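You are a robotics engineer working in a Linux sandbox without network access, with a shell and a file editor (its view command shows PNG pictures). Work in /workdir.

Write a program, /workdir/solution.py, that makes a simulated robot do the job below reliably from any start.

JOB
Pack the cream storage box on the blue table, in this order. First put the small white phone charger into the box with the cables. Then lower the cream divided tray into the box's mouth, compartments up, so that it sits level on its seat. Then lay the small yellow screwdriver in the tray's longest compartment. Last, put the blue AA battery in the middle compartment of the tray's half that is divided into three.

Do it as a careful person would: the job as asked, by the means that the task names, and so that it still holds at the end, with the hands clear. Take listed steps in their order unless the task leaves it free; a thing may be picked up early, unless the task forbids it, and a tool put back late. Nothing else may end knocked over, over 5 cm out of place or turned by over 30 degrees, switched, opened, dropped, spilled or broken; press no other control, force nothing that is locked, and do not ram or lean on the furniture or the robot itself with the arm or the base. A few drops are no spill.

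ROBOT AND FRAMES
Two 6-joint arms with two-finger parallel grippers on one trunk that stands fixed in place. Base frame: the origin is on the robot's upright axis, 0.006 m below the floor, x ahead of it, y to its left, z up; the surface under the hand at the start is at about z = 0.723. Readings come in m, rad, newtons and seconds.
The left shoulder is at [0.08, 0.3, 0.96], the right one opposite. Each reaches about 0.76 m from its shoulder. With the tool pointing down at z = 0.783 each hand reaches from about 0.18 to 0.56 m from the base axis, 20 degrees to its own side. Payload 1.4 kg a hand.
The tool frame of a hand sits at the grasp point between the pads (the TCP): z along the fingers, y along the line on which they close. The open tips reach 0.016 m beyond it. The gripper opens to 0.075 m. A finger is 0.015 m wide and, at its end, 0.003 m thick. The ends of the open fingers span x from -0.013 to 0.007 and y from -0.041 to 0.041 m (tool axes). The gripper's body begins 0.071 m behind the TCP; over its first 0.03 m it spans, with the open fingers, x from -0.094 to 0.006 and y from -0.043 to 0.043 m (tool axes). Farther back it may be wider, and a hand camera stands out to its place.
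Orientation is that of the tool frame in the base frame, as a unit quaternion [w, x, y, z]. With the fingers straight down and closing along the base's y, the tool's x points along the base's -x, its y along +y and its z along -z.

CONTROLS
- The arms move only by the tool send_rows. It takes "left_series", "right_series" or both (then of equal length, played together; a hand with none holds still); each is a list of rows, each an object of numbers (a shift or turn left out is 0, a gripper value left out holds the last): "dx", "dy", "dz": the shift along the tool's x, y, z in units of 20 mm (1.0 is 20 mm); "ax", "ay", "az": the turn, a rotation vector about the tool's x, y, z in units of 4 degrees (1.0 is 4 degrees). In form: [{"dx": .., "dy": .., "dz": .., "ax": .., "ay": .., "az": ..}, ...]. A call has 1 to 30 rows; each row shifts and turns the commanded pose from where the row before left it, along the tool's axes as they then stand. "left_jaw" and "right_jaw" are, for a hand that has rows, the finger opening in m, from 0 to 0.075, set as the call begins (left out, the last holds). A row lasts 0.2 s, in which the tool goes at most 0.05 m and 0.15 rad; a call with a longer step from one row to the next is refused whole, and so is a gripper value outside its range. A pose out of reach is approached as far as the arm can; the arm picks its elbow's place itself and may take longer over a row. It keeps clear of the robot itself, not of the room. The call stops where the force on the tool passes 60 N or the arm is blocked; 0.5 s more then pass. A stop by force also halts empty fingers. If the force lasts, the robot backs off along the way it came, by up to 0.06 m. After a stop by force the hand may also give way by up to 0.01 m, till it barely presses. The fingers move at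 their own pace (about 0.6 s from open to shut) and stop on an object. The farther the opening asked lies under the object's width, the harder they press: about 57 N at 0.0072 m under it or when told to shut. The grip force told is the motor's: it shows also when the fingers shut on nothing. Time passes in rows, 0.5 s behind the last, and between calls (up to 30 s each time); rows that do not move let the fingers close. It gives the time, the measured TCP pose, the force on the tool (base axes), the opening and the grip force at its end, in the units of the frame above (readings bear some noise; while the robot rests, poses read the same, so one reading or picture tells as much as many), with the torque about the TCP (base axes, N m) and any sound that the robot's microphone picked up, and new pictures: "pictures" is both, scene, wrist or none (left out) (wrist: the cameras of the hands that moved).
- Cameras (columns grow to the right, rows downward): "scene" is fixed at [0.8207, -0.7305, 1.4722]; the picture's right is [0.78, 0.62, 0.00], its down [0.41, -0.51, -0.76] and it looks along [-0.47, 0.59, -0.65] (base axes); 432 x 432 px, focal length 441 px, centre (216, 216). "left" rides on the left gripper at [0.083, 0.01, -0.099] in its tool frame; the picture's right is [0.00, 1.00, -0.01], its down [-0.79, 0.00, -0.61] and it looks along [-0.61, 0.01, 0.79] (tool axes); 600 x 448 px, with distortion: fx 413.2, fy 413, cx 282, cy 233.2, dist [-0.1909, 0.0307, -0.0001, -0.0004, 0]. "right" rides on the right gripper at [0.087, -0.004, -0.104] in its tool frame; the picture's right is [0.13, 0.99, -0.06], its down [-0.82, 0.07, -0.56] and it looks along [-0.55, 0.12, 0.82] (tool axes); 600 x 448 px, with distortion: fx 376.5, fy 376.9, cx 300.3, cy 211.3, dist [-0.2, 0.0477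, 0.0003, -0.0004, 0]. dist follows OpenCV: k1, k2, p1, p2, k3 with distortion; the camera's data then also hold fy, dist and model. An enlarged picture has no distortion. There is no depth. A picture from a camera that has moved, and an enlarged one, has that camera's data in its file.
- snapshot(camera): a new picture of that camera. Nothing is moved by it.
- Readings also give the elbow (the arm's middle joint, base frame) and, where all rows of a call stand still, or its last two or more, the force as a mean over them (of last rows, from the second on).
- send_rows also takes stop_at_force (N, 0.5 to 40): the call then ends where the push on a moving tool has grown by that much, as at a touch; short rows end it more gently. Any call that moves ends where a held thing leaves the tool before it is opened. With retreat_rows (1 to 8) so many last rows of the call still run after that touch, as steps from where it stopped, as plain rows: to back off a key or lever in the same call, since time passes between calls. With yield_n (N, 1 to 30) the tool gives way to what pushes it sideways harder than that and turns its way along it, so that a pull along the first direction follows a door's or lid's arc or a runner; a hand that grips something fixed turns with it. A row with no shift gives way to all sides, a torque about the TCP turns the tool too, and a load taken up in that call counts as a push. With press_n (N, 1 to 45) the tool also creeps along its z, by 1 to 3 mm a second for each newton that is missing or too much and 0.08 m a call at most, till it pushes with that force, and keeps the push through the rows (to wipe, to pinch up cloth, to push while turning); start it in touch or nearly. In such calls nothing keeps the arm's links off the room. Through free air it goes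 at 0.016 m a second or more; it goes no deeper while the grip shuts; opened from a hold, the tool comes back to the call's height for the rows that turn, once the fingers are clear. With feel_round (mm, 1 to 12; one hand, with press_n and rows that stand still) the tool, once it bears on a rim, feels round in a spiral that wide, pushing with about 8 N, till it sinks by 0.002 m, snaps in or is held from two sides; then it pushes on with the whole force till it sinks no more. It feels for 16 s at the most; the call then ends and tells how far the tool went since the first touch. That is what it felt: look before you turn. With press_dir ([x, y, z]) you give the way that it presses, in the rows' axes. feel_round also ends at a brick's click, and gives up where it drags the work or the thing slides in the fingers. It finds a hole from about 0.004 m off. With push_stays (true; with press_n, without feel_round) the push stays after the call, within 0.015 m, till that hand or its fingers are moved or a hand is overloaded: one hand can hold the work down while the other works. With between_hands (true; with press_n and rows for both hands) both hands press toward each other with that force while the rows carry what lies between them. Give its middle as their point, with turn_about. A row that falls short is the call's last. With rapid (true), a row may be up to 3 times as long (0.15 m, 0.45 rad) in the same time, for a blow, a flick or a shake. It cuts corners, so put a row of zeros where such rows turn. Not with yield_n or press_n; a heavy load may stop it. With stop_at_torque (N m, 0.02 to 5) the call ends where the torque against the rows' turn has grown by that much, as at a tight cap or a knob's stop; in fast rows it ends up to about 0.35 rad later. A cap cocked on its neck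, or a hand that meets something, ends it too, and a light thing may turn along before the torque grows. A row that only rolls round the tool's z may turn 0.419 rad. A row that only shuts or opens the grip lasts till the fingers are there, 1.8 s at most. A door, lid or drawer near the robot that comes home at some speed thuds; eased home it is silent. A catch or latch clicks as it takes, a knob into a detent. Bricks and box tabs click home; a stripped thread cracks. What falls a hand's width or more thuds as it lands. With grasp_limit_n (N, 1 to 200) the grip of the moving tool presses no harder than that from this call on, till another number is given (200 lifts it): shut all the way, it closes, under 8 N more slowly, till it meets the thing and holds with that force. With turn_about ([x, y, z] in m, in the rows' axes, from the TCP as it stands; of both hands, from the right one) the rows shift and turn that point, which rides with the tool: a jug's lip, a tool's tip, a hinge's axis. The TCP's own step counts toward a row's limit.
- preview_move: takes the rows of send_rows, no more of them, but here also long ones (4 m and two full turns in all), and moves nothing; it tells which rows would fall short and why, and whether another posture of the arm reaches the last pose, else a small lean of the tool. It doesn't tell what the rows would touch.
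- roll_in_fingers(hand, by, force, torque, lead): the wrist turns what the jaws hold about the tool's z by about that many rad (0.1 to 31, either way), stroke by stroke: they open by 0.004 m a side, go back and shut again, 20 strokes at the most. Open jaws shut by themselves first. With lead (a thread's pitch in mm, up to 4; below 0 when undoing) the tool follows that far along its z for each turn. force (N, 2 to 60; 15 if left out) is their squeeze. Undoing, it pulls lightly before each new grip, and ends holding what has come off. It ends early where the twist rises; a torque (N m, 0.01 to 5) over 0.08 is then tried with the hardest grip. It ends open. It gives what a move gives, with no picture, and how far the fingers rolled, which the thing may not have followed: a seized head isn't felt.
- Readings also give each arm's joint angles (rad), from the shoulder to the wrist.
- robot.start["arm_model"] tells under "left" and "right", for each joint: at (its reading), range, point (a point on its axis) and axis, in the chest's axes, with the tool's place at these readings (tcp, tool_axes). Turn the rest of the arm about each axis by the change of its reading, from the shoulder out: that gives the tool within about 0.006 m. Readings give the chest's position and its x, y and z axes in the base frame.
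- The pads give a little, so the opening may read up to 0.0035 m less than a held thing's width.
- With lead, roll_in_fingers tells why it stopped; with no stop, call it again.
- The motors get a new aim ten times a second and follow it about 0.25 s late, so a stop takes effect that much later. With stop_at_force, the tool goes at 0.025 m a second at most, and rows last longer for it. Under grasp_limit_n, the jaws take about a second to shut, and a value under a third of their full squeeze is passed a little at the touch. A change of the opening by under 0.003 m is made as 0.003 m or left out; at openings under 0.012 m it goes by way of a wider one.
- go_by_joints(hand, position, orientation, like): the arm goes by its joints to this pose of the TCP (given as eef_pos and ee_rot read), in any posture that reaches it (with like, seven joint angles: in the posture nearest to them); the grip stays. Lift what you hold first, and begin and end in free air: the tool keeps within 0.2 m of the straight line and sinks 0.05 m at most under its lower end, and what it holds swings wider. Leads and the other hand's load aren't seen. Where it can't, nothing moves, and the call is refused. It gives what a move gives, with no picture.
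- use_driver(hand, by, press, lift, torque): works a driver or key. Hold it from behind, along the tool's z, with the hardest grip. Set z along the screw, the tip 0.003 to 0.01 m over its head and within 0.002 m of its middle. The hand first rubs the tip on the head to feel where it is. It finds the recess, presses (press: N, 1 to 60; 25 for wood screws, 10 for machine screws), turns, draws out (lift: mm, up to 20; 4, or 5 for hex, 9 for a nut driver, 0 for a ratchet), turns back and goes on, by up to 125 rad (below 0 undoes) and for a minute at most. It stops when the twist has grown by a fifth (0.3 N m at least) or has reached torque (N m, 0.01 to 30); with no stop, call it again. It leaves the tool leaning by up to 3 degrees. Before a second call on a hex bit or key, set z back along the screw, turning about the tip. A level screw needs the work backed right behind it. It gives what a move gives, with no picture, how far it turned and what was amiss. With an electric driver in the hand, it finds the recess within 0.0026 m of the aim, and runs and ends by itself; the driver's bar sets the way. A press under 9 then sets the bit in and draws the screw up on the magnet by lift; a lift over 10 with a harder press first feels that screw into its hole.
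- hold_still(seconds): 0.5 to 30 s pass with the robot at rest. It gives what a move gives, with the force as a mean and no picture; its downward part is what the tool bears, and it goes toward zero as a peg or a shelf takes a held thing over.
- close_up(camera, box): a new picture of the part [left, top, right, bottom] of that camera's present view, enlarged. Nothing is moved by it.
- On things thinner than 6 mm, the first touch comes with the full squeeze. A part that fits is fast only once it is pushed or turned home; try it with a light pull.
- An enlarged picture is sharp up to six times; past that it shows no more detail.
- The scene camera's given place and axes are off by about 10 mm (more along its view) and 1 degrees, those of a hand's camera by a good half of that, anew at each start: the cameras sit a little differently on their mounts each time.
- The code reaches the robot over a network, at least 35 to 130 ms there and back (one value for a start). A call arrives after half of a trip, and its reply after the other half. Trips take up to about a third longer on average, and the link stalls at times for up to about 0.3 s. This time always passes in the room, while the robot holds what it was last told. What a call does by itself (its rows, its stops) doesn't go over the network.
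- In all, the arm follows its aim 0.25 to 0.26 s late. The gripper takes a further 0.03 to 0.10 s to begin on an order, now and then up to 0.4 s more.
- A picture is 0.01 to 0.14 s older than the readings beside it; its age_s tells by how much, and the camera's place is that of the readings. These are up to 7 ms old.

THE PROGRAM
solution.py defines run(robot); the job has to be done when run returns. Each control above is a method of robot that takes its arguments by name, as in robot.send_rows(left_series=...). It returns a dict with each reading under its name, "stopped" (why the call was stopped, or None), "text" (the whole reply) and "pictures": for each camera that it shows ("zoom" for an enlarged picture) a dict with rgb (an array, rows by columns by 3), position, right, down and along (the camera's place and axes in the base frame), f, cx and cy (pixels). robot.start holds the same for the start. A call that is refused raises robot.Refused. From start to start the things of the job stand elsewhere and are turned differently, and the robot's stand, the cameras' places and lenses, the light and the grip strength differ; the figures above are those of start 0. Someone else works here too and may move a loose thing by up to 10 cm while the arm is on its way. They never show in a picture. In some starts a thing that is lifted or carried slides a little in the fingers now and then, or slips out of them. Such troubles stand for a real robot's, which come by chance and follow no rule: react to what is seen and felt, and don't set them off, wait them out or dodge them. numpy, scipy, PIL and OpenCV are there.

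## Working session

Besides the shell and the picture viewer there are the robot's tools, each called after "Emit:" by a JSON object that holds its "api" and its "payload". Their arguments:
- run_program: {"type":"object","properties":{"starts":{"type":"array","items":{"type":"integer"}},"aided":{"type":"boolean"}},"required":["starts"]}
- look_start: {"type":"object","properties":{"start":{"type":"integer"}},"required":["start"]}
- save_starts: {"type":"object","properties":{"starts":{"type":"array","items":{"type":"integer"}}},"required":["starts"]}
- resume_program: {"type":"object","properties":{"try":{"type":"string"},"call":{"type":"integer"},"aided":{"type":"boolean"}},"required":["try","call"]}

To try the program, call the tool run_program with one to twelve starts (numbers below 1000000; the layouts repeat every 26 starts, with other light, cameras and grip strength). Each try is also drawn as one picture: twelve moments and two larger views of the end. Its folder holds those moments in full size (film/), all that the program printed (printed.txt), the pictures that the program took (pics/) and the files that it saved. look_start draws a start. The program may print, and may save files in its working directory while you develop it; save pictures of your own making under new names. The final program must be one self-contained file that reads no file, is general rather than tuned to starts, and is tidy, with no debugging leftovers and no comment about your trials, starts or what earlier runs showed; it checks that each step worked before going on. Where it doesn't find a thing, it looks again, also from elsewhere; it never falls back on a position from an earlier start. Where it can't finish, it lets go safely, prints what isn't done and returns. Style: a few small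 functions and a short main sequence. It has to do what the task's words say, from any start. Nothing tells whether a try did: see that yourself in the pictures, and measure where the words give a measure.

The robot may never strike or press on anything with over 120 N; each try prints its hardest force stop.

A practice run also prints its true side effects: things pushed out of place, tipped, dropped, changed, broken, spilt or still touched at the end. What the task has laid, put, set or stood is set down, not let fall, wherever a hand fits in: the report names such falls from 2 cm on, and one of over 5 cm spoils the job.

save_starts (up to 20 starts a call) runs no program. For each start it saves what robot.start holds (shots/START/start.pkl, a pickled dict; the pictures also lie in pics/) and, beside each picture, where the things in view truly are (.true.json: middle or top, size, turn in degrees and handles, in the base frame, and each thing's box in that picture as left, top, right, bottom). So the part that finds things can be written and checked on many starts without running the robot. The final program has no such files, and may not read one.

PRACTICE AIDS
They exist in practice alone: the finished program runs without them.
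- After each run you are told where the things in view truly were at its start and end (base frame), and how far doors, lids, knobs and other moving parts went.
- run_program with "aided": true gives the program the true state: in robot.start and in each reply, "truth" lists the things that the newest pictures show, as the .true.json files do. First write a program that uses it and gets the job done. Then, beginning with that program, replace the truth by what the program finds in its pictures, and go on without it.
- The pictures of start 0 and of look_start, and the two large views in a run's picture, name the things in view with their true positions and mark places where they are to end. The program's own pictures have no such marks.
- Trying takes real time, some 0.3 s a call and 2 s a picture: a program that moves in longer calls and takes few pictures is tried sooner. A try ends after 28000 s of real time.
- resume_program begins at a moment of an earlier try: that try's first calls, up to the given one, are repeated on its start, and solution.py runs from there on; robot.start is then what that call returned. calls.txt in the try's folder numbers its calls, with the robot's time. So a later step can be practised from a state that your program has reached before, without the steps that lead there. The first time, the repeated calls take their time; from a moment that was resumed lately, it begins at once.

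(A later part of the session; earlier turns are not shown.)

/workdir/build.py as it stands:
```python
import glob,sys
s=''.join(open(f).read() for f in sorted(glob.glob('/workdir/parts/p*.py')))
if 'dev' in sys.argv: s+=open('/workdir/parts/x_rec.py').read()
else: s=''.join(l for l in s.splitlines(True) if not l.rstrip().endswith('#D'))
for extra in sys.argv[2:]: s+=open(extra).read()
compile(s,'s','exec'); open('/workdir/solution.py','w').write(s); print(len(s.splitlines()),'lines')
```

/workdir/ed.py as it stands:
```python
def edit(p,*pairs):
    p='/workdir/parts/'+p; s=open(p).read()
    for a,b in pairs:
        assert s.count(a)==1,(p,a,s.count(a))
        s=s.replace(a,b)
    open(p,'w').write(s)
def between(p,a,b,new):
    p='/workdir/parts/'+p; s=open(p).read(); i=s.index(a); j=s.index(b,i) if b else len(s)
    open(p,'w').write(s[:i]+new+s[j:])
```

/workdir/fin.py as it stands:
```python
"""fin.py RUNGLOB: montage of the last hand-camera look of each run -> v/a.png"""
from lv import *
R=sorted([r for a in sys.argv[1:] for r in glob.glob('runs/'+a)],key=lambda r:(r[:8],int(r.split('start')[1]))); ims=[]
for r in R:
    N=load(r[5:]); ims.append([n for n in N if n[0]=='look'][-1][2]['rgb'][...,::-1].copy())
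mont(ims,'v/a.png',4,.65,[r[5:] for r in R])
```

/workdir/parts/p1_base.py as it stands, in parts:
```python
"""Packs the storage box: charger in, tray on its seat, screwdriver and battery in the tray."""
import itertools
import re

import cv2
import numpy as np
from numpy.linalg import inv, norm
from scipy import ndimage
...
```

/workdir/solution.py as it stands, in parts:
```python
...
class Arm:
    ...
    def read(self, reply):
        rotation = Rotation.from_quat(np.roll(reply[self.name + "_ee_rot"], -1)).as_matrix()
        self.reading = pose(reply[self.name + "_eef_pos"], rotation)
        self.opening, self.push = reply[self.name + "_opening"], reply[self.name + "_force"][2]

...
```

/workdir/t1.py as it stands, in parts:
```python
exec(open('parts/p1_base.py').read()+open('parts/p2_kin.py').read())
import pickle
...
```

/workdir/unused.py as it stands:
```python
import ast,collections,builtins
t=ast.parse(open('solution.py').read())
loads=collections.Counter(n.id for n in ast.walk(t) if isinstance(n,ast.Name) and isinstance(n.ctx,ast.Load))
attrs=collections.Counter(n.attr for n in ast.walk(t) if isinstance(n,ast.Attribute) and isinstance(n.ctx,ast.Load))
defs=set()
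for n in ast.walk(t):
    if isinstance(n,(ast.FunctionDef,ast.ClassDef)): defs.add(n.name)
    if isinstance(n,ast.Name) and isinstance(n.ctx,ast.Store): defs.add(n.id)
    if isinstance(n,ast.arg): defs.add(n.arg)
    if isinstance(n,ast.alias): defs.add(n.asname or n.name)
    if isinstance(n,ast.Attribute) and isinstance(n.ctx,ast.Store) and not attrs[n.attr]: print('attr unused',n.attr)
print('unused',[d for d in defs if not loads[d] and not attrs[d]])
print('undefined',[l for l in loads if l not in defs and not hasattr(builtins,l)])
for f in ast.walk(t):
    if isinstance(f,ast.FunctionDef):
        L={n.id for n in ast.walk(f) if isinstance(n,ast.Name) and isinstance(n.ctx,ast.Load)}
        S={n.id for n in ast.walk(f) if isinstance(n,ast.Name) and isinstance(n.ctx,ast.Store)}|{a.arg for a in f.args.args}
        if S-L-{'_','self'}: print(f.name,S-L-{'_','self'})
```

Emit:
{"api": "run_program", "payload": {"starts": [208,220,221,222,223,224,225,226,227,228,229,230]}}

```text
start 208: the program ran to its end; ended at 344 s after 198 calls; force stops 0; side effects: none; picture: runs/026_start208/film.png
truly, at the start (base frame, m): phone charger middle [0.343, -0.419, 0.733], turned -150.0 degrees; divided tray middle [0.505, 0.214, 0.742], turned 70.0 degrees; tray seat in the storage box's mouth top [0.463, -0.122, 0.841], turned 167.0 degrees; small screwdriver middle [0.493, -0.391, 0.728], turned 117.0 degrees; long tray compartment top [0.551, 0.231, 0.725], turned 70.0 degrees; aa battery middle [0.422, -0.507, 0.729], turned -40.0 degrees; middle tray compartment top [0.471, 0.234, 0.725], turned 70.0 degrees; blower cord middle [0.431, -0.196, 0.795]; hot air blower middle [0.446, -0.194, 0.784], turned 170.0 degrees; blower plug middle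 [0.414, -0.142, 0.787], turned -47.0 degrees; storage box middle [0.463, -0.122, 0.799], turned 167.0 degrees; modem middle [0.467, -0.157, 0.741], turned -103.0 degrees; coiled black cable middle [0.49, -0.115, 0.801]; coiled cable jack middle [0.524, -0.122, 0.802], turned -176.0 degrees; thin black cable middle [0.498, -0.1, 0.79]; first audio cable jack middle [0.497, -0.087, 0.8], turned 106.0 degrees
truly, at the end (base frame, m): divided tray middle [0.462, -0.122, 0.86], turned 77.0 degrees; tray seat in the storage box's mouth top [0.463, -0.122, 0.841], turned 167.0 degrees; small screwdriver middle [0.509, -0.094, 0.849], turned 95.0 degrees; long tray compartment top [0.506, -0.1, 0.844], turned 77.0 degrees; aa battery middle [0.428, -0.107, 0.85], turned 87.0 degrees; middle tray compartment top [0.427, -0.106, 0.844], turned 77.0 degrees
truly, parts that move: left lid latch turns from 0 (shut) to 100 (open) degrees: 0.2 at the start, 0.2 to 0.2 on the way, 0.2 at the end; blower switch slides from 0 (shut) to 9 (open) mm: -0 at the start, -0 to -0 on the way, -0 at the end; blower fan turns from 0 (shut) to 360 (open) degrees: -0 at the start, -0 to -0 on the way, -0 at the end; lid carry handle turns from 0 (shut) to 180 (open) degrees: -0 at the start, -0 to -0 on the way, -0 at the end
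The box is packed.
cpu 39 looks 40

start 220: the program ran to its end; ended at 344 s after 211 calls; force stops 0; side effects: none; picture: runs/026_start220/film.png
truly, at the start (base frame, m): phone charger middle [0.515, -0.277, 0.798], turned 61.0 degrees; divided tray middle [0.588, 0.272, 0.808], turned -16.0 degrees; tray seat in the storage box's mouth top [0.567, -0.071, 0.916], turned -3.0 degrees; small screwdriver middle [0.718, -0.341, 0.793], turned 63.0 degrees; long tray compartment top [0.609, 0.222, 0.79], turned -16.0 degrees; aa battery middle [0.615, -0.265, 0.795], turned -120.0 degrees; middle tray compartment top [0.608, 0.31, 0.79], turned -16.0 degrees; coiled cable USB plug middle [0.492, -0.163, 0.863], turned -168.0 degrees; grey cable middle [0.519, -0.159, 0.855]; black audio cable middle [0.528, -0.163, 0.862]; grey cable USB plug middle [0.551, -0.157, 0.867], turned -90.0 degrees; first audio cable jack middle [0.538, -0.114, 0.871], turned -64.0 degrees; monitor power adapter middle [0.52, -0.109, 0.84], turned 89.0 degrees; coiled cable jack middle [0.501, -0.082, 0.873], turned 15.0 degrees; thin black cable middle [0.534, -0.101, 0.86]; coiled black cable middle [0.539, -0.084, 0.872]
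truly, at the end (base frame, m): divided tray middle [0.566, -0.07, 0.937], turned -93.0 degrees; tray seat in the storage box's mouth top [0.567, -0.071, 0.916], turned -3.0 degrees; small screwdriver middle [0.524, -0.092, 0.925], turned 93.0 degrees; long tray compartment top [0.522, -0.102, 0.919], turned -93.0 degrees; aa battery middle [0.602, -0.078, 0.927], turned 175.0 degrees; middle tray compartment top [0.607, -0.081, 0.919], turned -93.0 degrees
truly, parts that move: blower switch slides from 0 (shut) to 9 (open) mm: -0 at the start, -0 to -0 on the way, -0 at the end
Setback: the fingers missed it
The box is packed.
cpu 36 looks 33

start 221: the program ran to its end; ended at 326 s after 195 calls; force stops 0; side effects: none; picture: runs/026_start221/film.png
truly, at the start (base frame, m): phone charger middle [0.414, -0.308, 0.731], turned -178.0 degrees; divided tray middle [0.396, 0.345, 0.74], turned -81.0 degrees; tray seat in the storage box's mouth top [0.465, 0.021, 0.84], turned -9.0 degrees; small screwdriver middle [0.595, -0.276, 0.726], turned -22.0 degrees; long tray compartment top [0.362, 0.308, 0.723], turned -81.0 degrees; aa battery middle [0.483, -0.341, 0.727], turned 60.0 degrees; middle tray compartment top [0.435, 0.344, 0.723], turned -81.0 degrees; blower cord middle [0.492, 0.098, 0.796]; hot air blower middle [0.477, 0.095, 0.783], turned -6.0 degrees; black audio cable middle [0.42, -0.062, 0.791]; grey cable middle [0.412, -0.058, 0.783]; laptop power adapter middle [0.486, -0.035, 0.798], turned -99.0 degrees; blower plug middle [0.513, 0.044, 0.786], turned 136.0 degrees; storage box middle [0.465, 0.021, 0.798], turned -9.0 degrees; coiled black cable middle [0.438, 0.011, 0.8]; router power adapter middle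 [0.477, -0.021, 0.769], turned 82.0 degrees
truly, at the end (base frame, m): divided tray middle [0.465, 0.022, 0.86], turned -99.0 degrees; tray seat in the storage box's mouth top [0.465, 0.021, 0.84], turned -9.0 degrees; small screwdriver middle [0.422, -0.004, 0.849], turned 82.0 degrees; long tray compartment top [0.422, -0.004, 0.843], turned -99.0 degrees; aa battery middle [0.505, 0.016, 0.85], turned -35.0 degrees; middle tray compartment top [0.503, 0.008, 0.843], turned -99.0 degrees
truly, parts that move: lid carry handle turns from 0 (shut) to 180 (open) degrees: -0 at the start, -0 to -0 on the way, -0 at the end; blower switch slides from 0 (shut) to 9 (open) mm: -0 at the start, -0 to -0 on the way, -0 at the end; left lid latch turns from 0 (shut) to 100 (open) degrees: 0.1 at the start, 0.1 to 0.1 on the way, 0.1 at the end
The box is packed.
cpu 35 looks 33

start 222: the program ran to its end; ended at 308 s after 193 calls; force stops 0; side effects: none; picture: runs/026_start222/film.png
truly, at the start (base frame, m): phone charger middle [0.387, -0.201, 0.718], turned 63.0 degrees; divided tray middle [0.397, 0.312, 0.726], turned -139.0 degrees; tray seat in the storage box's mouth top [0.445, 0.035, 0.825], turned 0.0 degrees; small screwdriver middle [0.465, -0.335, 0.713], turned 86.0 degrees; long tray compartment top [0.348, 0.32, 0.71], turned -139.0 degrees; aa battery middle [0.461, -0.252, 0.714], turned 167.0 degrees; middle tray compartment top [0.416, 0.278, 0.71], turned -139.0 degrees; blower cord middle [0.46, 0.114, 0.781]; hot air blower middle [0.445, 0.109, 0.768], turned 3.0 degrees; black audio cable middle [0.414, -0.051, 0.777]; blower plug middle [0.488, 0.065, 0.771], turned 144.0 degrees; grey cable middle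 [0.406, -0.048, 0.769]; storage box middle [0.445, 0.035, 0.783], turned 0.0 degrees; storage box lid middle [0.655, 0.327, 0.731], turned -87.0 degrees; coiled black cable middle [0.42, 0.022, 0.785]; coiled cable jack middle [0.386, 0.022, 0.786], turned 18.0 degrees
truly, at the end (base frame, m): divided tray middle [0.444, 0.036, 0.844], turned 90.0 degrees; tray seat in the storage box's mouth top [0.445, 0.035, 0.825], turned 0.0 degrees; small screwdriver middle [0.485, 0.071, 0.834], turned 116.0 degrees
truly, parts that move: blower switch slides from 0 (shut) to 9 (open) mm: -0 at the start, -0 to -0 on the way, -0 at the end; left lid latch turns from 0 (shut) to 100 (open) degrees: 0.1 at the start, 0.1 to 0.1 on the way, 0.1 at the end
The box is packed.
cpu 38 looks 37

start 223: the program ran to its end; ended at 313 s after 198 calls; force stops 0; side effects: none; picture: runs/026_start223/film.png
truly, at the start (base frame, m): phone charger middle [0.354, -0.27, 0.738], turned -168.0 degrees; divided tray middle [0.472, 0.303, 0.747], turned -27.0 degrees; tray seat in the storage box's mouth top [0.441, -0.077, 0.848], turned 0.0 degrees; small screwdriver middle [0.417, -0.363, 0.734], turned -1.0 degrees; long tray compartment top [0.483, 0.254, 0.731], turned -27.0 degrees; aa battery middle [0.511, -0.41, 0.735], turned -7.0 degrees; middle tray compartment top [0.497, 0.334, 0.731], turned -27.0 degrees; coiled cable USB plug middle [0.376, -0.167, 0.799], turned -165.0 degrees; black audio cable middle [0.409, -0.165, 0.798]; grey cable middle [0.401, -0.162, 0.791]; grey cable USB plug middle [0.431, -0.159, 0.803], turned -87.0 degrees; first audio cable jack middle [0.416, -0.119, 0.806], turned -61.0 degrees; laptop power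 adapter middle [0.471, -0.129, 0.806], turned -91.0 degrees; thin black cable middle [0.412, -0.107, 0.796]; monitor power adapter middle [0.399, -0.115, 0.777], turned 91.0 degrees; router power adapter middle [0.46, -0.117, 0.777], turned 91.0 degrees
truly, at the end (base frame, m): divided tray middle [0.44, -0.076, 0.868], turned -90.0 degrees; tray seat in the storage box's mouth top [0.441, -0.077, 0.848], turned 0.0 degrees; small screwdriver middle [0.402, -0.107, 0.857], turned 80.0 degrees; long tray compartment top [0.401, -0.109, 0.851], turned -90.0 degrees; aa battery middle [0.488, -0.076, 0.858], turned -78.0 degrees; middle tray compartment top [0.479, -0.084, 0.851], turned -90.0 degrees
truly, parts that move: blower switch slides from 0 (shut) to 9 (open) mm: -0 at the start, -0 to -0 on the way, -0 at the end; left lid latch turns from 0 (shut) to 100 (open) degrees: 0.2 at the start, 0.2 to 0.2 on the way, 0.2 at the end; lid carry handle turns from 0 (shut) to 180 (open) degrees: -0 at the start, -0 to -0 on the way, -0 at the end; right lid latch turns from 0 (shut) to 100 (open) degrees: 86.6 at the start, 86.6 to 86.6 on the way, 86.6 at the end
The box is packed.
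cpu 37 looks 36

start 224: the program ran to its end; ended at 377 s after 220 calls; force stops 0; side effects: none; picture: runs/026_start224/film.png
truly, at the start (base frame, m): phone charger middle [0.309, -0.316, 0.714], turned -52.0 degrees; divided tray middle [0.491, 0.225, 0.723], turned 82.0 degrees; tray seat in the storage box's mouth top [0.427, -0.095, 0.819], turned 4.0 degrees; small screwdriver middle [0.447, -0.318, 0.71], turned -65.0 degrees; long tray compartment top [0.532, 0.251, 0.707], turned 82.0 degrees; aa battery middle [0.313, -0.379, 0.711], turned 117.0 degrees; middle tray compartment top [0.455, 0.237, 0.707], turned 82.0 degrees; black audio cable middle [0.404, -0.181, 0.772]; first audio cable jack middle [0.406, -0.137, 0.779], turned -56.0 degrees; thin cable jack middle [0.435, -0.142, 0.77], turned -169.0 degrees; laptop power adapter middle [0.46, -0.142, 0.779], turned -86.0 degrees; thin black cable middle [0.402, -0.125, 0.769]; monitor power adapter middle [0.39, -0.134, 0.751], turned 96.0 degrees; coiled cable jack middle [0.371, -0.113, 0.781], turned 22.0 degrees; coiled black cable middle [0.405, -0.11, 0.781]; router power adapter middle [0.448, -0.131, 0.751], turned 95.0 degrees
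truly, at the end (base frame, m): divided tray middle [0.426, -0.095, 0.838], turned 94.0 degrees; tray seat in the storage box's mouth top [0.427, -0.095, 0.819], turned 4.0 degrees; small screwdriver middle [0.462, -0.06, 0.828], turned -90.0 degrees; long tray compartment top [0.461, -0.061, 0.822], turned 94.0 degrees; aa battery middle [0.389, -0.091, 0.828], turned -84.0 degrees; middle tray compartment top [0.388, -0.09, 0.822], turned 94.0 degrees
truly, parts that move: left lid latch turns from 0 (shut) to 100 (open) degrees: 0.1 at the start, 0.1 to 0.1 on the way, 0.1 at the end; blower switch slides from 0 (shut) to 8 (open) mm: -0 at the start, -0 to -0 on the way, -0 at the end; lid carry handle turns from 0 (shut) to 180 (open) degrees: -0 at the start, -0 to -0 on the way, -0 at the end; right lid latch turns from 0 (shut) to 100 (open) degrees: 94.9 at the start, 94.9 to 94.9 on the way, 94.9 at the end
Setback: it slipped out of the fingers
The box is packed.
cpu 45 looks 44

start 225: the program ran to its end; ended at 327 s after 195 calls; force stops 0; side effects: none; picture: runs/026_start225/film.png
truly, at the start (base frame, m): phone charger middle [0.314, -0.407, 0.739], turned -42.0 degrees; divided tray middle [0.464, 0.229, 0.748], turned 5.0 degrees; tray seat in the storage box's mouth top [0.466, -0.136, 0.847], turned 175.0 degrees; small screwdriver middle [0.465, -0.379, 0.734], turned -174.0 degrees; long tray compartment top [0.499, 0.194, 0.731], turned 5.0 degrees; aa battery middle [0.327, -0.316, 0.736], turned 173.0 degrees; middle tray compartment top [0.468, 0.268, 0.731], turned 5.0 degrees; blower cord middle [0.444, -0.214, 0.804]; blower plug middle [0.42, -0.162, 0.794], turned -41.0 degrees; hot air blower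 middle [0.458, -0.211, 0.791], turned 180.0 degrees; storage box middle [0.466, -0.136, 0.805], turned 175.0 degrees; modem middle [0.475, -0.17, 0.747], turned -95.0 degrees; coiled black cable middle [0.492, -0.125, 0.807]; laptop power adapter middle [0.441, -0.083, 0.806], turned 84.0 degrees; router power adapter middle [0.451, -0.096, 0.777], turned -94.0 degrees; thin cable jack middle [0.467, -0.087, 0.796], turned 1.0 degrees
truly, at the end (base frame, m): divided tray middle [0.467, -0.137, 0.867], turned 85.0 degrees; tray seat in the storage box's mouth top [0.466, -0.136, 0.847], turned 175.0 degrees; small screwdriver middle [0.51, -0.107, 0.856], turned 93.0 degrees; long tray compartment top [0.509, -0.108, 0.851], turned 85.0 degrees; aa battery middle [0.423, -0.13, 0.857], turned -94.0 degrees; middle tray compartment top [0.43, -0.126, 0.851], turned 85.0 degrees; storage box middle [0.466, -0.136, 0.805], turned 175.0 degrees
truly, parts that move: left lid latch turns from 0 (shut) to 100 (open) degrees: 0 at the start, 0 to 0 on the way, 0 at the end; blower switch slides from 0 (shut) to 9 (open) mm: -0 at the start, -0 to -0 on the way, -0 at the end; blower fan turns from 0 (shut) to 360 (open) degrees: 0 at the start, 0 to 0 on the way, 0 at the end; lid carry handle turns from 0 (shut) to 180 (open) degrees: -0 at the start, -0 to -0 on the way, -0 at the end; right lid latch turns from 0 (shut) to 100 (open) degrees: 86.5 at the start, 86.5 to 86.5 on the way, 86.5 at the end
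The box is packed.
cpu 35 looks 36

start 226: the program ran to its end; ended at 305 s after 186 calls; force stops 0; side effects: none; picture: runs/026_start226/film.png
truly, at the start (base frame, m): phone charger middle [0.415, -0.243, 0.812], turned 20.0 degrees; divided tray middle [0.447, 0.323, 0.822], turned -56.0 degrees; tray seat in the storage box's mouth top [0.465, -0.037, 0.931], turned -170.0 degrees; small screwdriver middle [0.491, -0.306, 0.807], turned -62.0 degrees; long tray compartment top [0.432, 0.271, 0.804], turned -56.0 degrees; aa battery middle [0.478, -0.386, 0.808], turned -67.0 degrees; middle tray compartment top [0.487, 0.34, 0.804], turned -56.0 degrees; blower cord middle [0.463, -0.125, 0.882]; hot air blower middle [0.477, -0.118, 0.869], turned -166.0 degrees; blower plug middle [0.424, -0.077, 0.871], turned -24.0 degrees; storage box middle [0.465, -0.037, 0.885], turned -170.0 degrees; laptop power adapter middle [0.424, 0.013, 0.885], turned 99.0 degrees; coiled black cable middle [0.489, -0.018, 0.887]; wide paint brush middle [0.689, -0.322, 0.809], turned -92.0 degrees; storage box lid middle [0.74, 0.286, 0.827], turned -92.0 degrees; right lid latch middle [0.734, 0.122, 0.814], turned to 86.6 degrees (shut 0.0, open 100.0)
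truly, at the end (base frame, m): divided tray middle [0.464, -0.039, 0.952], turned -81.0 degrees; tray seat in the storage box's mouth top [0.465, -0.037, 0.931], turned -170.0 degrees; small screwdriver middle [0.439, -0.079, 0.94], turned -64.0 degrees; aa battery middle [0.5, -0.027, 0.941], turned -10.0 degrees
truly, parts that move: right lid latch turns from 0 (shut) to 100 (open) degrees: 86.6 at the start, 86.6 to 86.6 on the way, 86.6 at the end; lid carry handle turns from 0 (shut) to 180 (open) degrees: -0 at the start, -0 to -0 on the way, -0 at the end; blower switch slides from 0 (shut) to 9 (open) mm: -0 at the start, -0 to -0 on the way, -0 at the end
The box is packed.
cpu 35 looks 34

start 227: the program ran to its end; ended at 341 s after 201 calls; force stops 0; side effects: none; picture: runs/026_start227/film.png
truly, at the start (base frame, m): phone charger middle [0.446, -0.323, 0.792], turned 72.0 degrees; divided tray middle [0.467, 0.283, 0.801], turned 179.0 degrees; tray seat in the storage box's mouth top [0.463, -0.012, 0.909], turned 104.0 degrees; small screwdriver middle [0.577, -0.302, 0.787], turned 157.0 degrees; long tray compartment top [0.434, 0.325, 0.783], turned 179.0 degrees; aa battery middle [0.488, -0.232, 0.788], turned 174.0 degrees; middle tray compartment top [0.458, 0.241, 0.783], turned 179.0 degrees; coiled cable jack middle [0.493, -0.071, 0.866], turned 122.0 degrees; hot air blower middle [0.384, -0.031, 0.848], turned 109.0 degrees; coiled black cable middle [0.484, -0.034, 0.866]; blower plug middle [0.42, 0.026, 0.851], turned -111.0 degrees; modem middle [0.432, -0.033, 0.801], turned -166.0 degrees; blower cord middle [0.376, -0.018, 0.861]; monitor power adapter middle [0.514, -0.045, 0.833],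 turned -164.0 degrees; thin black cable middle [0.502, -0.034, 0.853]; laptop power adapter middle [0.509, 0.033, 0.864], turned 14.0 degrees
truly, at the end (base frame, m): divided tray middle [0.464, -0.011, 0.93], turned -166.0 degrees; tray seat in the storage box's mouth top [0.463, -0.012, 0.909], turned 104.0 degrees; small screwdriver middle [0.414, 0.014, 0.919], turned -160.0 degrees; long tray compartment top [0.42, 0.021, 0.912], turned -166.0 degrees; aa battery middle [0.466, -0.058, 0.92], turned -59.0 degrees; middle tray compartment top [0.466, -0.053, 0.912], turned -166.0 degrees
truly, parts that move: blower switch slides from 0 (shut) to 9 (open) mm: -0 at the start, -0 to -0 on the way, -0 at the end; lid carry handle turns from 0 (shut) to 180 (open) degrees: -0 at the start, -0 to -0 on the way, -0 at the end; right lid latch turns from 0 (shut) to 100 (open) degrees: 86.6 at the start, 86.6 to 86.6 on the way, 86.6 at the end; left lid latch turns from 0 (shut) to 100 (open) degrees: 0.2 at the start, 0.2 to 0.2 on the way, 0.2 at the end
The box is packed.
cpu 36 looks 32

start 228: the program ran to its end; ended at 279 s after 180 calls; force stops 0; side effects: none; picture: runs/026_start228/film.png
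truly, at the start (base frame, m): phone charger middle [0.463, -0.257, 0.729], turned 23.0 degrees; cream storage box top [0.482, -0.066, 0.721], turned 178.0 degrees; divided tray middle [0.45, 0.251, 0.737], turned -57.0 degrees; tray seat in the storage box's mouth top [0.482, -0.066, 0.837], turned 178.0 degrees; small screwdriver middle [0.558, -0.239, 0.723], turned 175.0 degrees; long tray compartment top [0.435, 0.204, 0.721], turned -57.0 degrees; aa battery middle [0.503, -0.348, 0.725], turned -97.0 degrees; middle tray compartment top [0.487, 0.265, 0.721], turned -57.0 degrees; blower cord middle [0.462, -0.144, 0.793]; hot air blower middle [0.477, -0.14, 0.78], turned -178.0 degrees; blower plug middle [0.436, -0.094, 0.783], turned -38.0 degrees; storage box middle [0.482, -0.066, 0.795], turned 178.0 degrees; modem middle [0.491, -0.099, 0.737], turned -92.0 degrees; coiled black cable middle [0.506, -0.054, 0.797]; coiled cable jack middle [0.541, -0.055, 0.798], turned -165.0 degrees; thin black cable middle [0.511, -0.038, 0.786]
truly, at the end (base frame, m): divided tray middle [0.48, -0.068, 0.856], turned -93.0 degrees; tray seat in the storage box's mouth top [0.481, -0.066, 0.837], turned 177.0 degrees; small screwdriver middle [0.445, -0.099, 0.845], turned 107.0 degrees; long tray compartment top [0.44, -0.097, 0.84], turned -93.0 degrees; aa battery middle [0.518, -0.07, 0.847], turned -85.0 degrees; middle tray compartment top [0.518, -0.077, 0.84], turned -93.0 degrees
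truly, parts that move: blower switch slides from 0 (shut) to 9 (open) mm: -0 at the start, -0 to -0 on the way, -0 at the end; blower fan turns from 0 (shut) to 360 (open) degrees: -0 at the start, -0 to -0 on the way, 0 at the end
The box is packed.
cpu 35 looks 33

start 229: the program ran to its end; ended at 305 s after 192 calls; force stops 0; side effects: none; picture: runs/026_start229/film.png
truly, at the start (base frame, m): phone charger middle [0.338, -0.106, 0.73], turned 71.0 degrees; divided tray middle [0.432, 0.374, 0.739], turned 173.0 degrees; tray seat in the storage box's mouth top [0.466, 0.012, 0.839], turned -1.0 degrees; small screwdriver middle [0.521, -0.226, 0.725], turned 46.0 degrees; long tray compartment top [0.405, 0.416, 0.723], turned 173.0 degrees; aa battery middle [0.415, -0.273, 0.726], turned 148.0 degrees; middle tray compartment top [0.419, 0.337, 0.723], turned 173.0 degrees; laptop power adapter middle [0.495, -0.04, 0.797], turned -92.0 degrees; wide paint brush middle [0.643, -0.258, 0.727], turned -90.0 degrees; storage box middle [0.466, 0.012, 0.797], turned -1.0 degrees; storage box lid middle [0.678, 0.299, 0.744], turned -91.0 degrees; coiled black cable middle [0.442, -0.001, 0.799]; lid carry handle middle [0.716, 0.297, 0.757], turned to -0.0 degrees (shut 0.0, open 180.0); left lid latch middle [0.679, 0.439, 0.731], turned to 0.2 degrees (shut 0.0, open 100.0); right lid latch middle [0.676, 0.149, 0.734], turned to 92.0 degrees (shut 0.0, open 100.0); power cord middle [0.67, -0.039, 0.726]
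truly, at the end (base frame, m): divided tray middle [0.465, 0.011, 0.858], turned 89.0 degrees; small screwdriver middle [0.511, 0.043, 0.847], turned 119.0 degrees
truly, parts that move: lid carry handle turns from 0 (shut) to 180 (open) degrees: -0 at the start, -0 to -0 on the way, -0 at the end; left lid latch turns from 0 (shut) to 100 (open) degrees: 0.2 at the start, 0.2 to 0.2 on the way, 0.2 at the end; right lid latch turns from 0 (shut) to 100 (open) degrees: 92 at the start, 92 to 92 on the way, 92 at the end; blower switch slides from 0 (shut) to 9 (open) mm: -0 at the start, -0 to -0 on the way, -0 at the end; blower fan turns from 0 (shut) to 360 (open) degrees: 0 at the start, 0 to 0 on the way, -0 at the end
The box is packed.
cpu 38 looks 36

start 230: the program ran to its end; ended at 330 s after 198 calls; force stops 0; side effects: none; picture: runs/026_start230/film.png
truly, at the start (base frame, m): phone charger middle [0.28, -0.439, 0.743], turned 72.0 degrees; divided tray middle [0.396, 0.305, 0.752], turned -143.0 degrees; tray seat in the storage box's mouth top [0.39, -0.075, 0.852], turned 78.0 degrees; small screwdriver middle [0.465, -0.378, 0.738], turned 139.0 degrees; long tray compartment top [0.347, 0.317, 0.735], turned -143.0 degrees; aa battery middle [0.373, -0.421, 0.74], turned -116.0 degrees; middle tray compartment top [0.413, 0.27, 0.735], turned -143.0 degrees; black audio cable middle [0.47, -0.124, 0.803]; coiled black cable middle [0.398, -0.102, 0.812]; storage box middle [0.39, -0.075, 0.81], turned 78.0 degrees; hot air blower middle [0.317, -0.058, 0.795], turned 82.0 degrees; router power adapter middle [0.433, -0.064, 0.781], turned 169.0 degrees; laptop power adapter middle [0.447, -0.056, 0.81],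 turned -13.0 degrees; wide paint brush middle [0.621, -0.346, 0.74], turned -91.0 degrees; blower cord middle [0.315, -0.043, 0.808]; blower plug middle [0.37, -0.025, 0.797], turned -137.0 degrees
truly, at the end (base frame, m): divided tray middle [0.391, -0.076, 0.872], turned 168.0 degrees; tray seat in the storage box's mouth top [0.39, -0.075, 0.852], turned 78.0 degrees; small screwdriver middle [0.369, -0.03, 0.861], turned -27.0 degrees; long tray compartment top [0.367, -0.031, 0.855], turned 168.0 degrees; aa battery middle [0.37, -0.108, 0.862], turned 103.0 degrees; middle tray compartment top [0.376, -0.112, 0.855], turned 168.0 degrees
truly, parts that move: left lid latch turns from 0 (shut) to 100 (open) degrees: 0.1 at the start, 0.1 to 0.1 on the way, 0.1 at the end; lid carry handle turns from 0 (shut) to 180 (open) degrees: -0 at the start, -0 to -0 on the way, -0 at the end; right lid latch turns from 0 (shut) to 100 (open) degrees: 93.6 at the start, 93.6 to 93.6 on the way, 93.6 at the end; blower switch slides from 0 (shut) to 9 (open) mm: -0 at the start, -0 to -0 on the way, -0 at the end
The box is packed.
cpu 40 looks 41
```

```bash
cd /workdir; Q=1 python sm.py '026_*'; python fin.py '026_*'
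```

```text
026_start208 probe-9 SEAT-6..-3 probe-13 probe-8 | lag 21@284 F16@171 
026_start220 **61 the fingers missed it** probe21 probe-10 SEAT-1..2 probe-10 probe-6 | lag 24@187 F17@231 
026_start221 probe10 probe-10 SEAT1..2 probe-12 probe-12 | lag 20@240 F16@210 
026_start222 probe-14 SEAT-0..3 probe-10 probe-10 | lag 20@273 F16@66 
026_start223 probe6 probe-20 SEAT-1..1 probe-12 probe-13 | lag 24@100 F13@68 
026_start224 probe26 probe-8 **157 it slipped out of the fingers** SEAT-118..-116 SEAT-2..-1 probe-12 probe-4 | lag 20@287 F17@195 
026_start225 probe16 probe-16 SEAT0..2 probe-12 probe-10 | lag 19@243 F15@229 
026_start226 probe-17 SEAT-1..1 probe-12 probe-7 | lag 22@92 F14@283 
026_start227 probe17 probe-20 SEAT-1..-0 probe-11 probe-10 | lag 20@220 F15@240 
026_start228 probe-18 SEAT0..1 probe-12 probe-14 | lag 20@252 F14@270 
026_start229 probe-13 SEAT1..2 probe-10 probe-11 | lag 23@209 F15@66 
026_start230 probe-12 SEAT-2..-0 probe-10 probe-13 | lag 20@228 F12@165 
```

View /workdir/v/a.png

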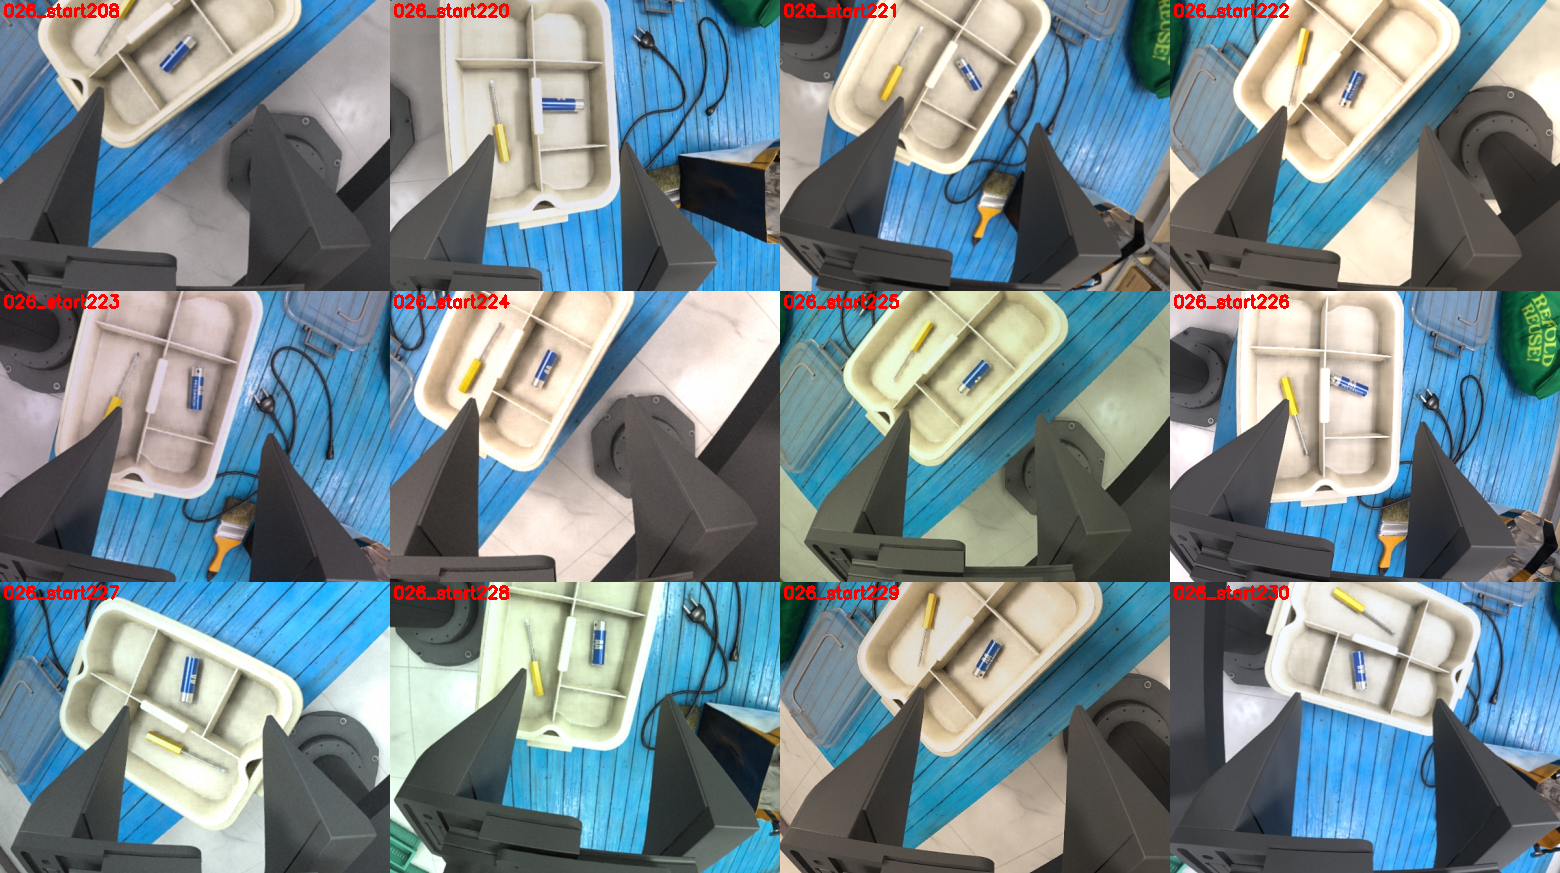

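```bash
cd /workdir; python lv.py 026_start220 34:80 | cut -c1-170; python lv.py 026_start224 128:175 m | cut -c1-150
```

```text
36 LOOK r [428 -293 984 h89 t29]  charger 2.6[515 -285 796 y-116 t0.0]  screwdriver   battery 1.5[611 -287 792 y58 t0.0]
41 grasp charger [514 -288 801 h64 t38] 4.986
44 LOOK r [513 -298 868 h64 t38]  charger 1.0[519 -268 796 y-120 t0.0]  screwdriver 
57 touch 0.7872 0.7849
58 between -0.0039 -0.0003865
61 setback the fingers missed it
66 LOOK r [475 -249 988 h109 t28]  charger 1.2[525 -360 798 y-116 t0.0]  screwdriver 16.7[724 -124 793 y-70 t0.0]
73 grasp charger [525 -360 803 h64 t0] 0.6613
76 LOOK r [526 -360 863 h64 t0]  charger 0.3[525 -355 798 y-118 t0.0]  screwdriver 11.5[528 -346 793 y-130 t0.0]

128 l 10r [459 257 946 h56 t23] lag [-0.4  2.7  2.7] 0.8 o74.9 t150  
129 l 1r [460 257 945 h56 t23] lag [0.  2.8 2.3] 0.9 o74.9 t151  
130 LOOK l [460 257 945 h56 t23]  tray [494 224 745 y83 t0.1] q0.95 seen0.87 s0.934
132 grasp tray [-5 0 -13 h-0 t30] 1.8
133 l 13r [496 219 798 h83 t30] lag [ 2.3 -0.7  5.8] 0.7 o74.9 t156  
134 l 1r [496 218 798 h83 t30] lag [ 2.1 -1.   5.6] 0.7 o74.9 t156  
135 LOOK l [496 218 798 h83 t30]  tray [490 225 737 y83 t0.4] q0.92 seen0.66 s0.934
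137 l 1r [491 220 787 h83 t30] lag [ 1.7 -0.3  3.3] 0.7 o74.9 t159  
138 l 3r [491 220 766 h83 t30] lag [ 2.7 -0.5  5.1] 0.8 o34.3 t160  
139 l 1r [489 220 759 h83 t30] lag [ 2.  -0.5  4.7] 0.6 o34.3 t161  
140 l 1r [488 221 750 h83 t30] lag [0.4 0.1 1.2] 0.5 o34.3 t161  
141 l 1r [488 221 746 h83 t30] lag [-0.8  0.6  3. ] 0.2 o34.3 t162  
142 l 1r [490 221 740 h83 t30] lag [-0.8  1.2  3.7] 0.2 o34.3 t163  
143 l 1r [494 220 737 h83 t30] lag [3.4 0.5 6.1] 0.8 o34.3 t164  
144 l 1r [489 221 730 h83 t30] lag [2.8 0.6 5. ] 0.9 o34.3 t164  
145 l 1r [486 222 722 h83 t30] lag [-0.9  1.6  3.4] 0.3 o34.3 t165  
146 l 1r [486 222 722 h83 t30] lag [-0.9  1.6  3.4] 0.3 o34.3 t166  
147 LOOK l [486 222 722 h83 t30]  tray [489 225 737 y83 t0.3] q0.87 seen0.58 s0.934
149 l 4r [487 221 723 h83 t30] lag [0.4 1.3 3.5] 0.4 o9.2 t170  
150 r 19r [327 -221 1100 h74 t24] lag [ 0.9 -0.6 -1.7] 0.8 o74.9 t175  
151 r 1r [327 -221 1100 h74 t24] lag [ 1.  -0.7 -1.7] 0.8 o74.9 t175  
152 LOOK r [327 -221 1100 h74 t24]
153 r 1r [327 -221 1100 h74 t24] lag [ 1.  -0.7 -1.7] 0.8 o74.9 t176  
154 LOOK r [327 -221 1100 h74 t24]  box [430 -94 848 y-86 t1.1] q1.00 seen0.64 s0.934
156 l 30r [484 222 892 h83 t30] lag [0. 0. 0.] 0.0 o0.0 t181 stopped in row 14 (left hand): the held thing left the tool; the commanded pose is now th
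157 setback it slipped out of the fingers
158 l 4r [484 223 892 h83 t30] lag [-0.1  0.2  0. ] 0.2 o20.1 t182  
159 l 6r [516 214 954 h83 t29] lag [ 0.4 -0.1  3.3] 0.6 o20.1 t184  
160 l 14r [272 422 1079 h20 t15] lag [ 2.3  2.4 -1.2] 0.5 o74.9 t188  
161 r 1r [327 -221 1100 h73 t24] lag [ 1.  -0.9 -1.8] 0.9 o74.9 t188  
162 LOOK r [327 -221 1100 h73 t24]  tray [493 246 737 y93 t0.4] q0.83 seen0.94 s0.934
164 seated [-335 86 -117 y180 t0.4] -0.1184 -0.1163
165 r 19r [270 -419 1078 h-20 t15] lag [ 0.4  1.2 -1.6] 0.8 o74.9 t193  
166 l 11r [458 279 940 h59 t24] lag [-2.3  2.   2.7] 0.5 o74.9 t196  
167 l 1r [458 279 940 h59 t24] lag [-2.2  1.9  2.8] 0.5 o74.9 t197  
168 LOOK l [458 279 940 h59 t24]  tray [488 243 745 y95 t0.1] q0.95 seen0.87 s0.934
170 grasp tray [9 0 -13 h180 t30] 1.888
171 l 28r [490 254 798 h-84 t30] lag [2.3 1.6 5.6] 0.7 o74.9 t204  
172 l 1r [490 254 798 h-84 t30] lag [2.3 1.6 5.6] 0.7 o74.9 t205  
173 LOOK l [490 254 798 h-84 t30]  tray [487 244 741 y94 t0.4] q0.96 seen0.69 s0.934
```

```bash
cd /workdir; python - <<'E'
from ed import *
edit('p1_base.py',('''"""Packs the storage box: charger in, tray on its seat, screwdriver and battery in the tray."""
''','''"""Packs the storage box: charger in, tray on its seat, screwdriver and battery in the tray.

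The hands' cameras find the box and the tray by their edges and the small things by colour and shape; heights are
felt. The right hand moves the small things and watches while the left hand seats the tray. Each step is repeated
until a picture shows that it is done.
"""
'''))
E
python build.py; awk 'length>120{print FILENAME": "FNR": "length}' solution.py; python unused.py; grep -n "#" solution.py | grep -v -- '-----'; grep -nE "note\(|pickle|open\(|truth|print\(" solution.py; python - <<'E'
import re
s=open('/workdir/solution.py').read()
print('triple blanks',len(re.findall(r'\n\n\n\n',s)),'trailing',len(re.findall(r' \n',s)))
E
cp solution.py final_a.py
```

```text
1231 lines
unused ['_', '__init__']
undefined ['setback']
is_white {'ground'}
129:JOINT_LOW = np.array([-2.4, -1.2, 0.58, -1.515, -1.5, -2.04])  # the elbow stays well short of straight
265:# Proportions at scale 1. The frame of the box or tray is in the middle of its rim, x along the long side.
525:# Parts of the hand as balls: rows of x, y, z and radius in the tool frame.
1214:            print("Setback:", setback)
1231:    print("Not done: " + "; ".join(name for name, _ in steps) if steps else "The box is packed.")
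triple blanks 1 trailing 0
```

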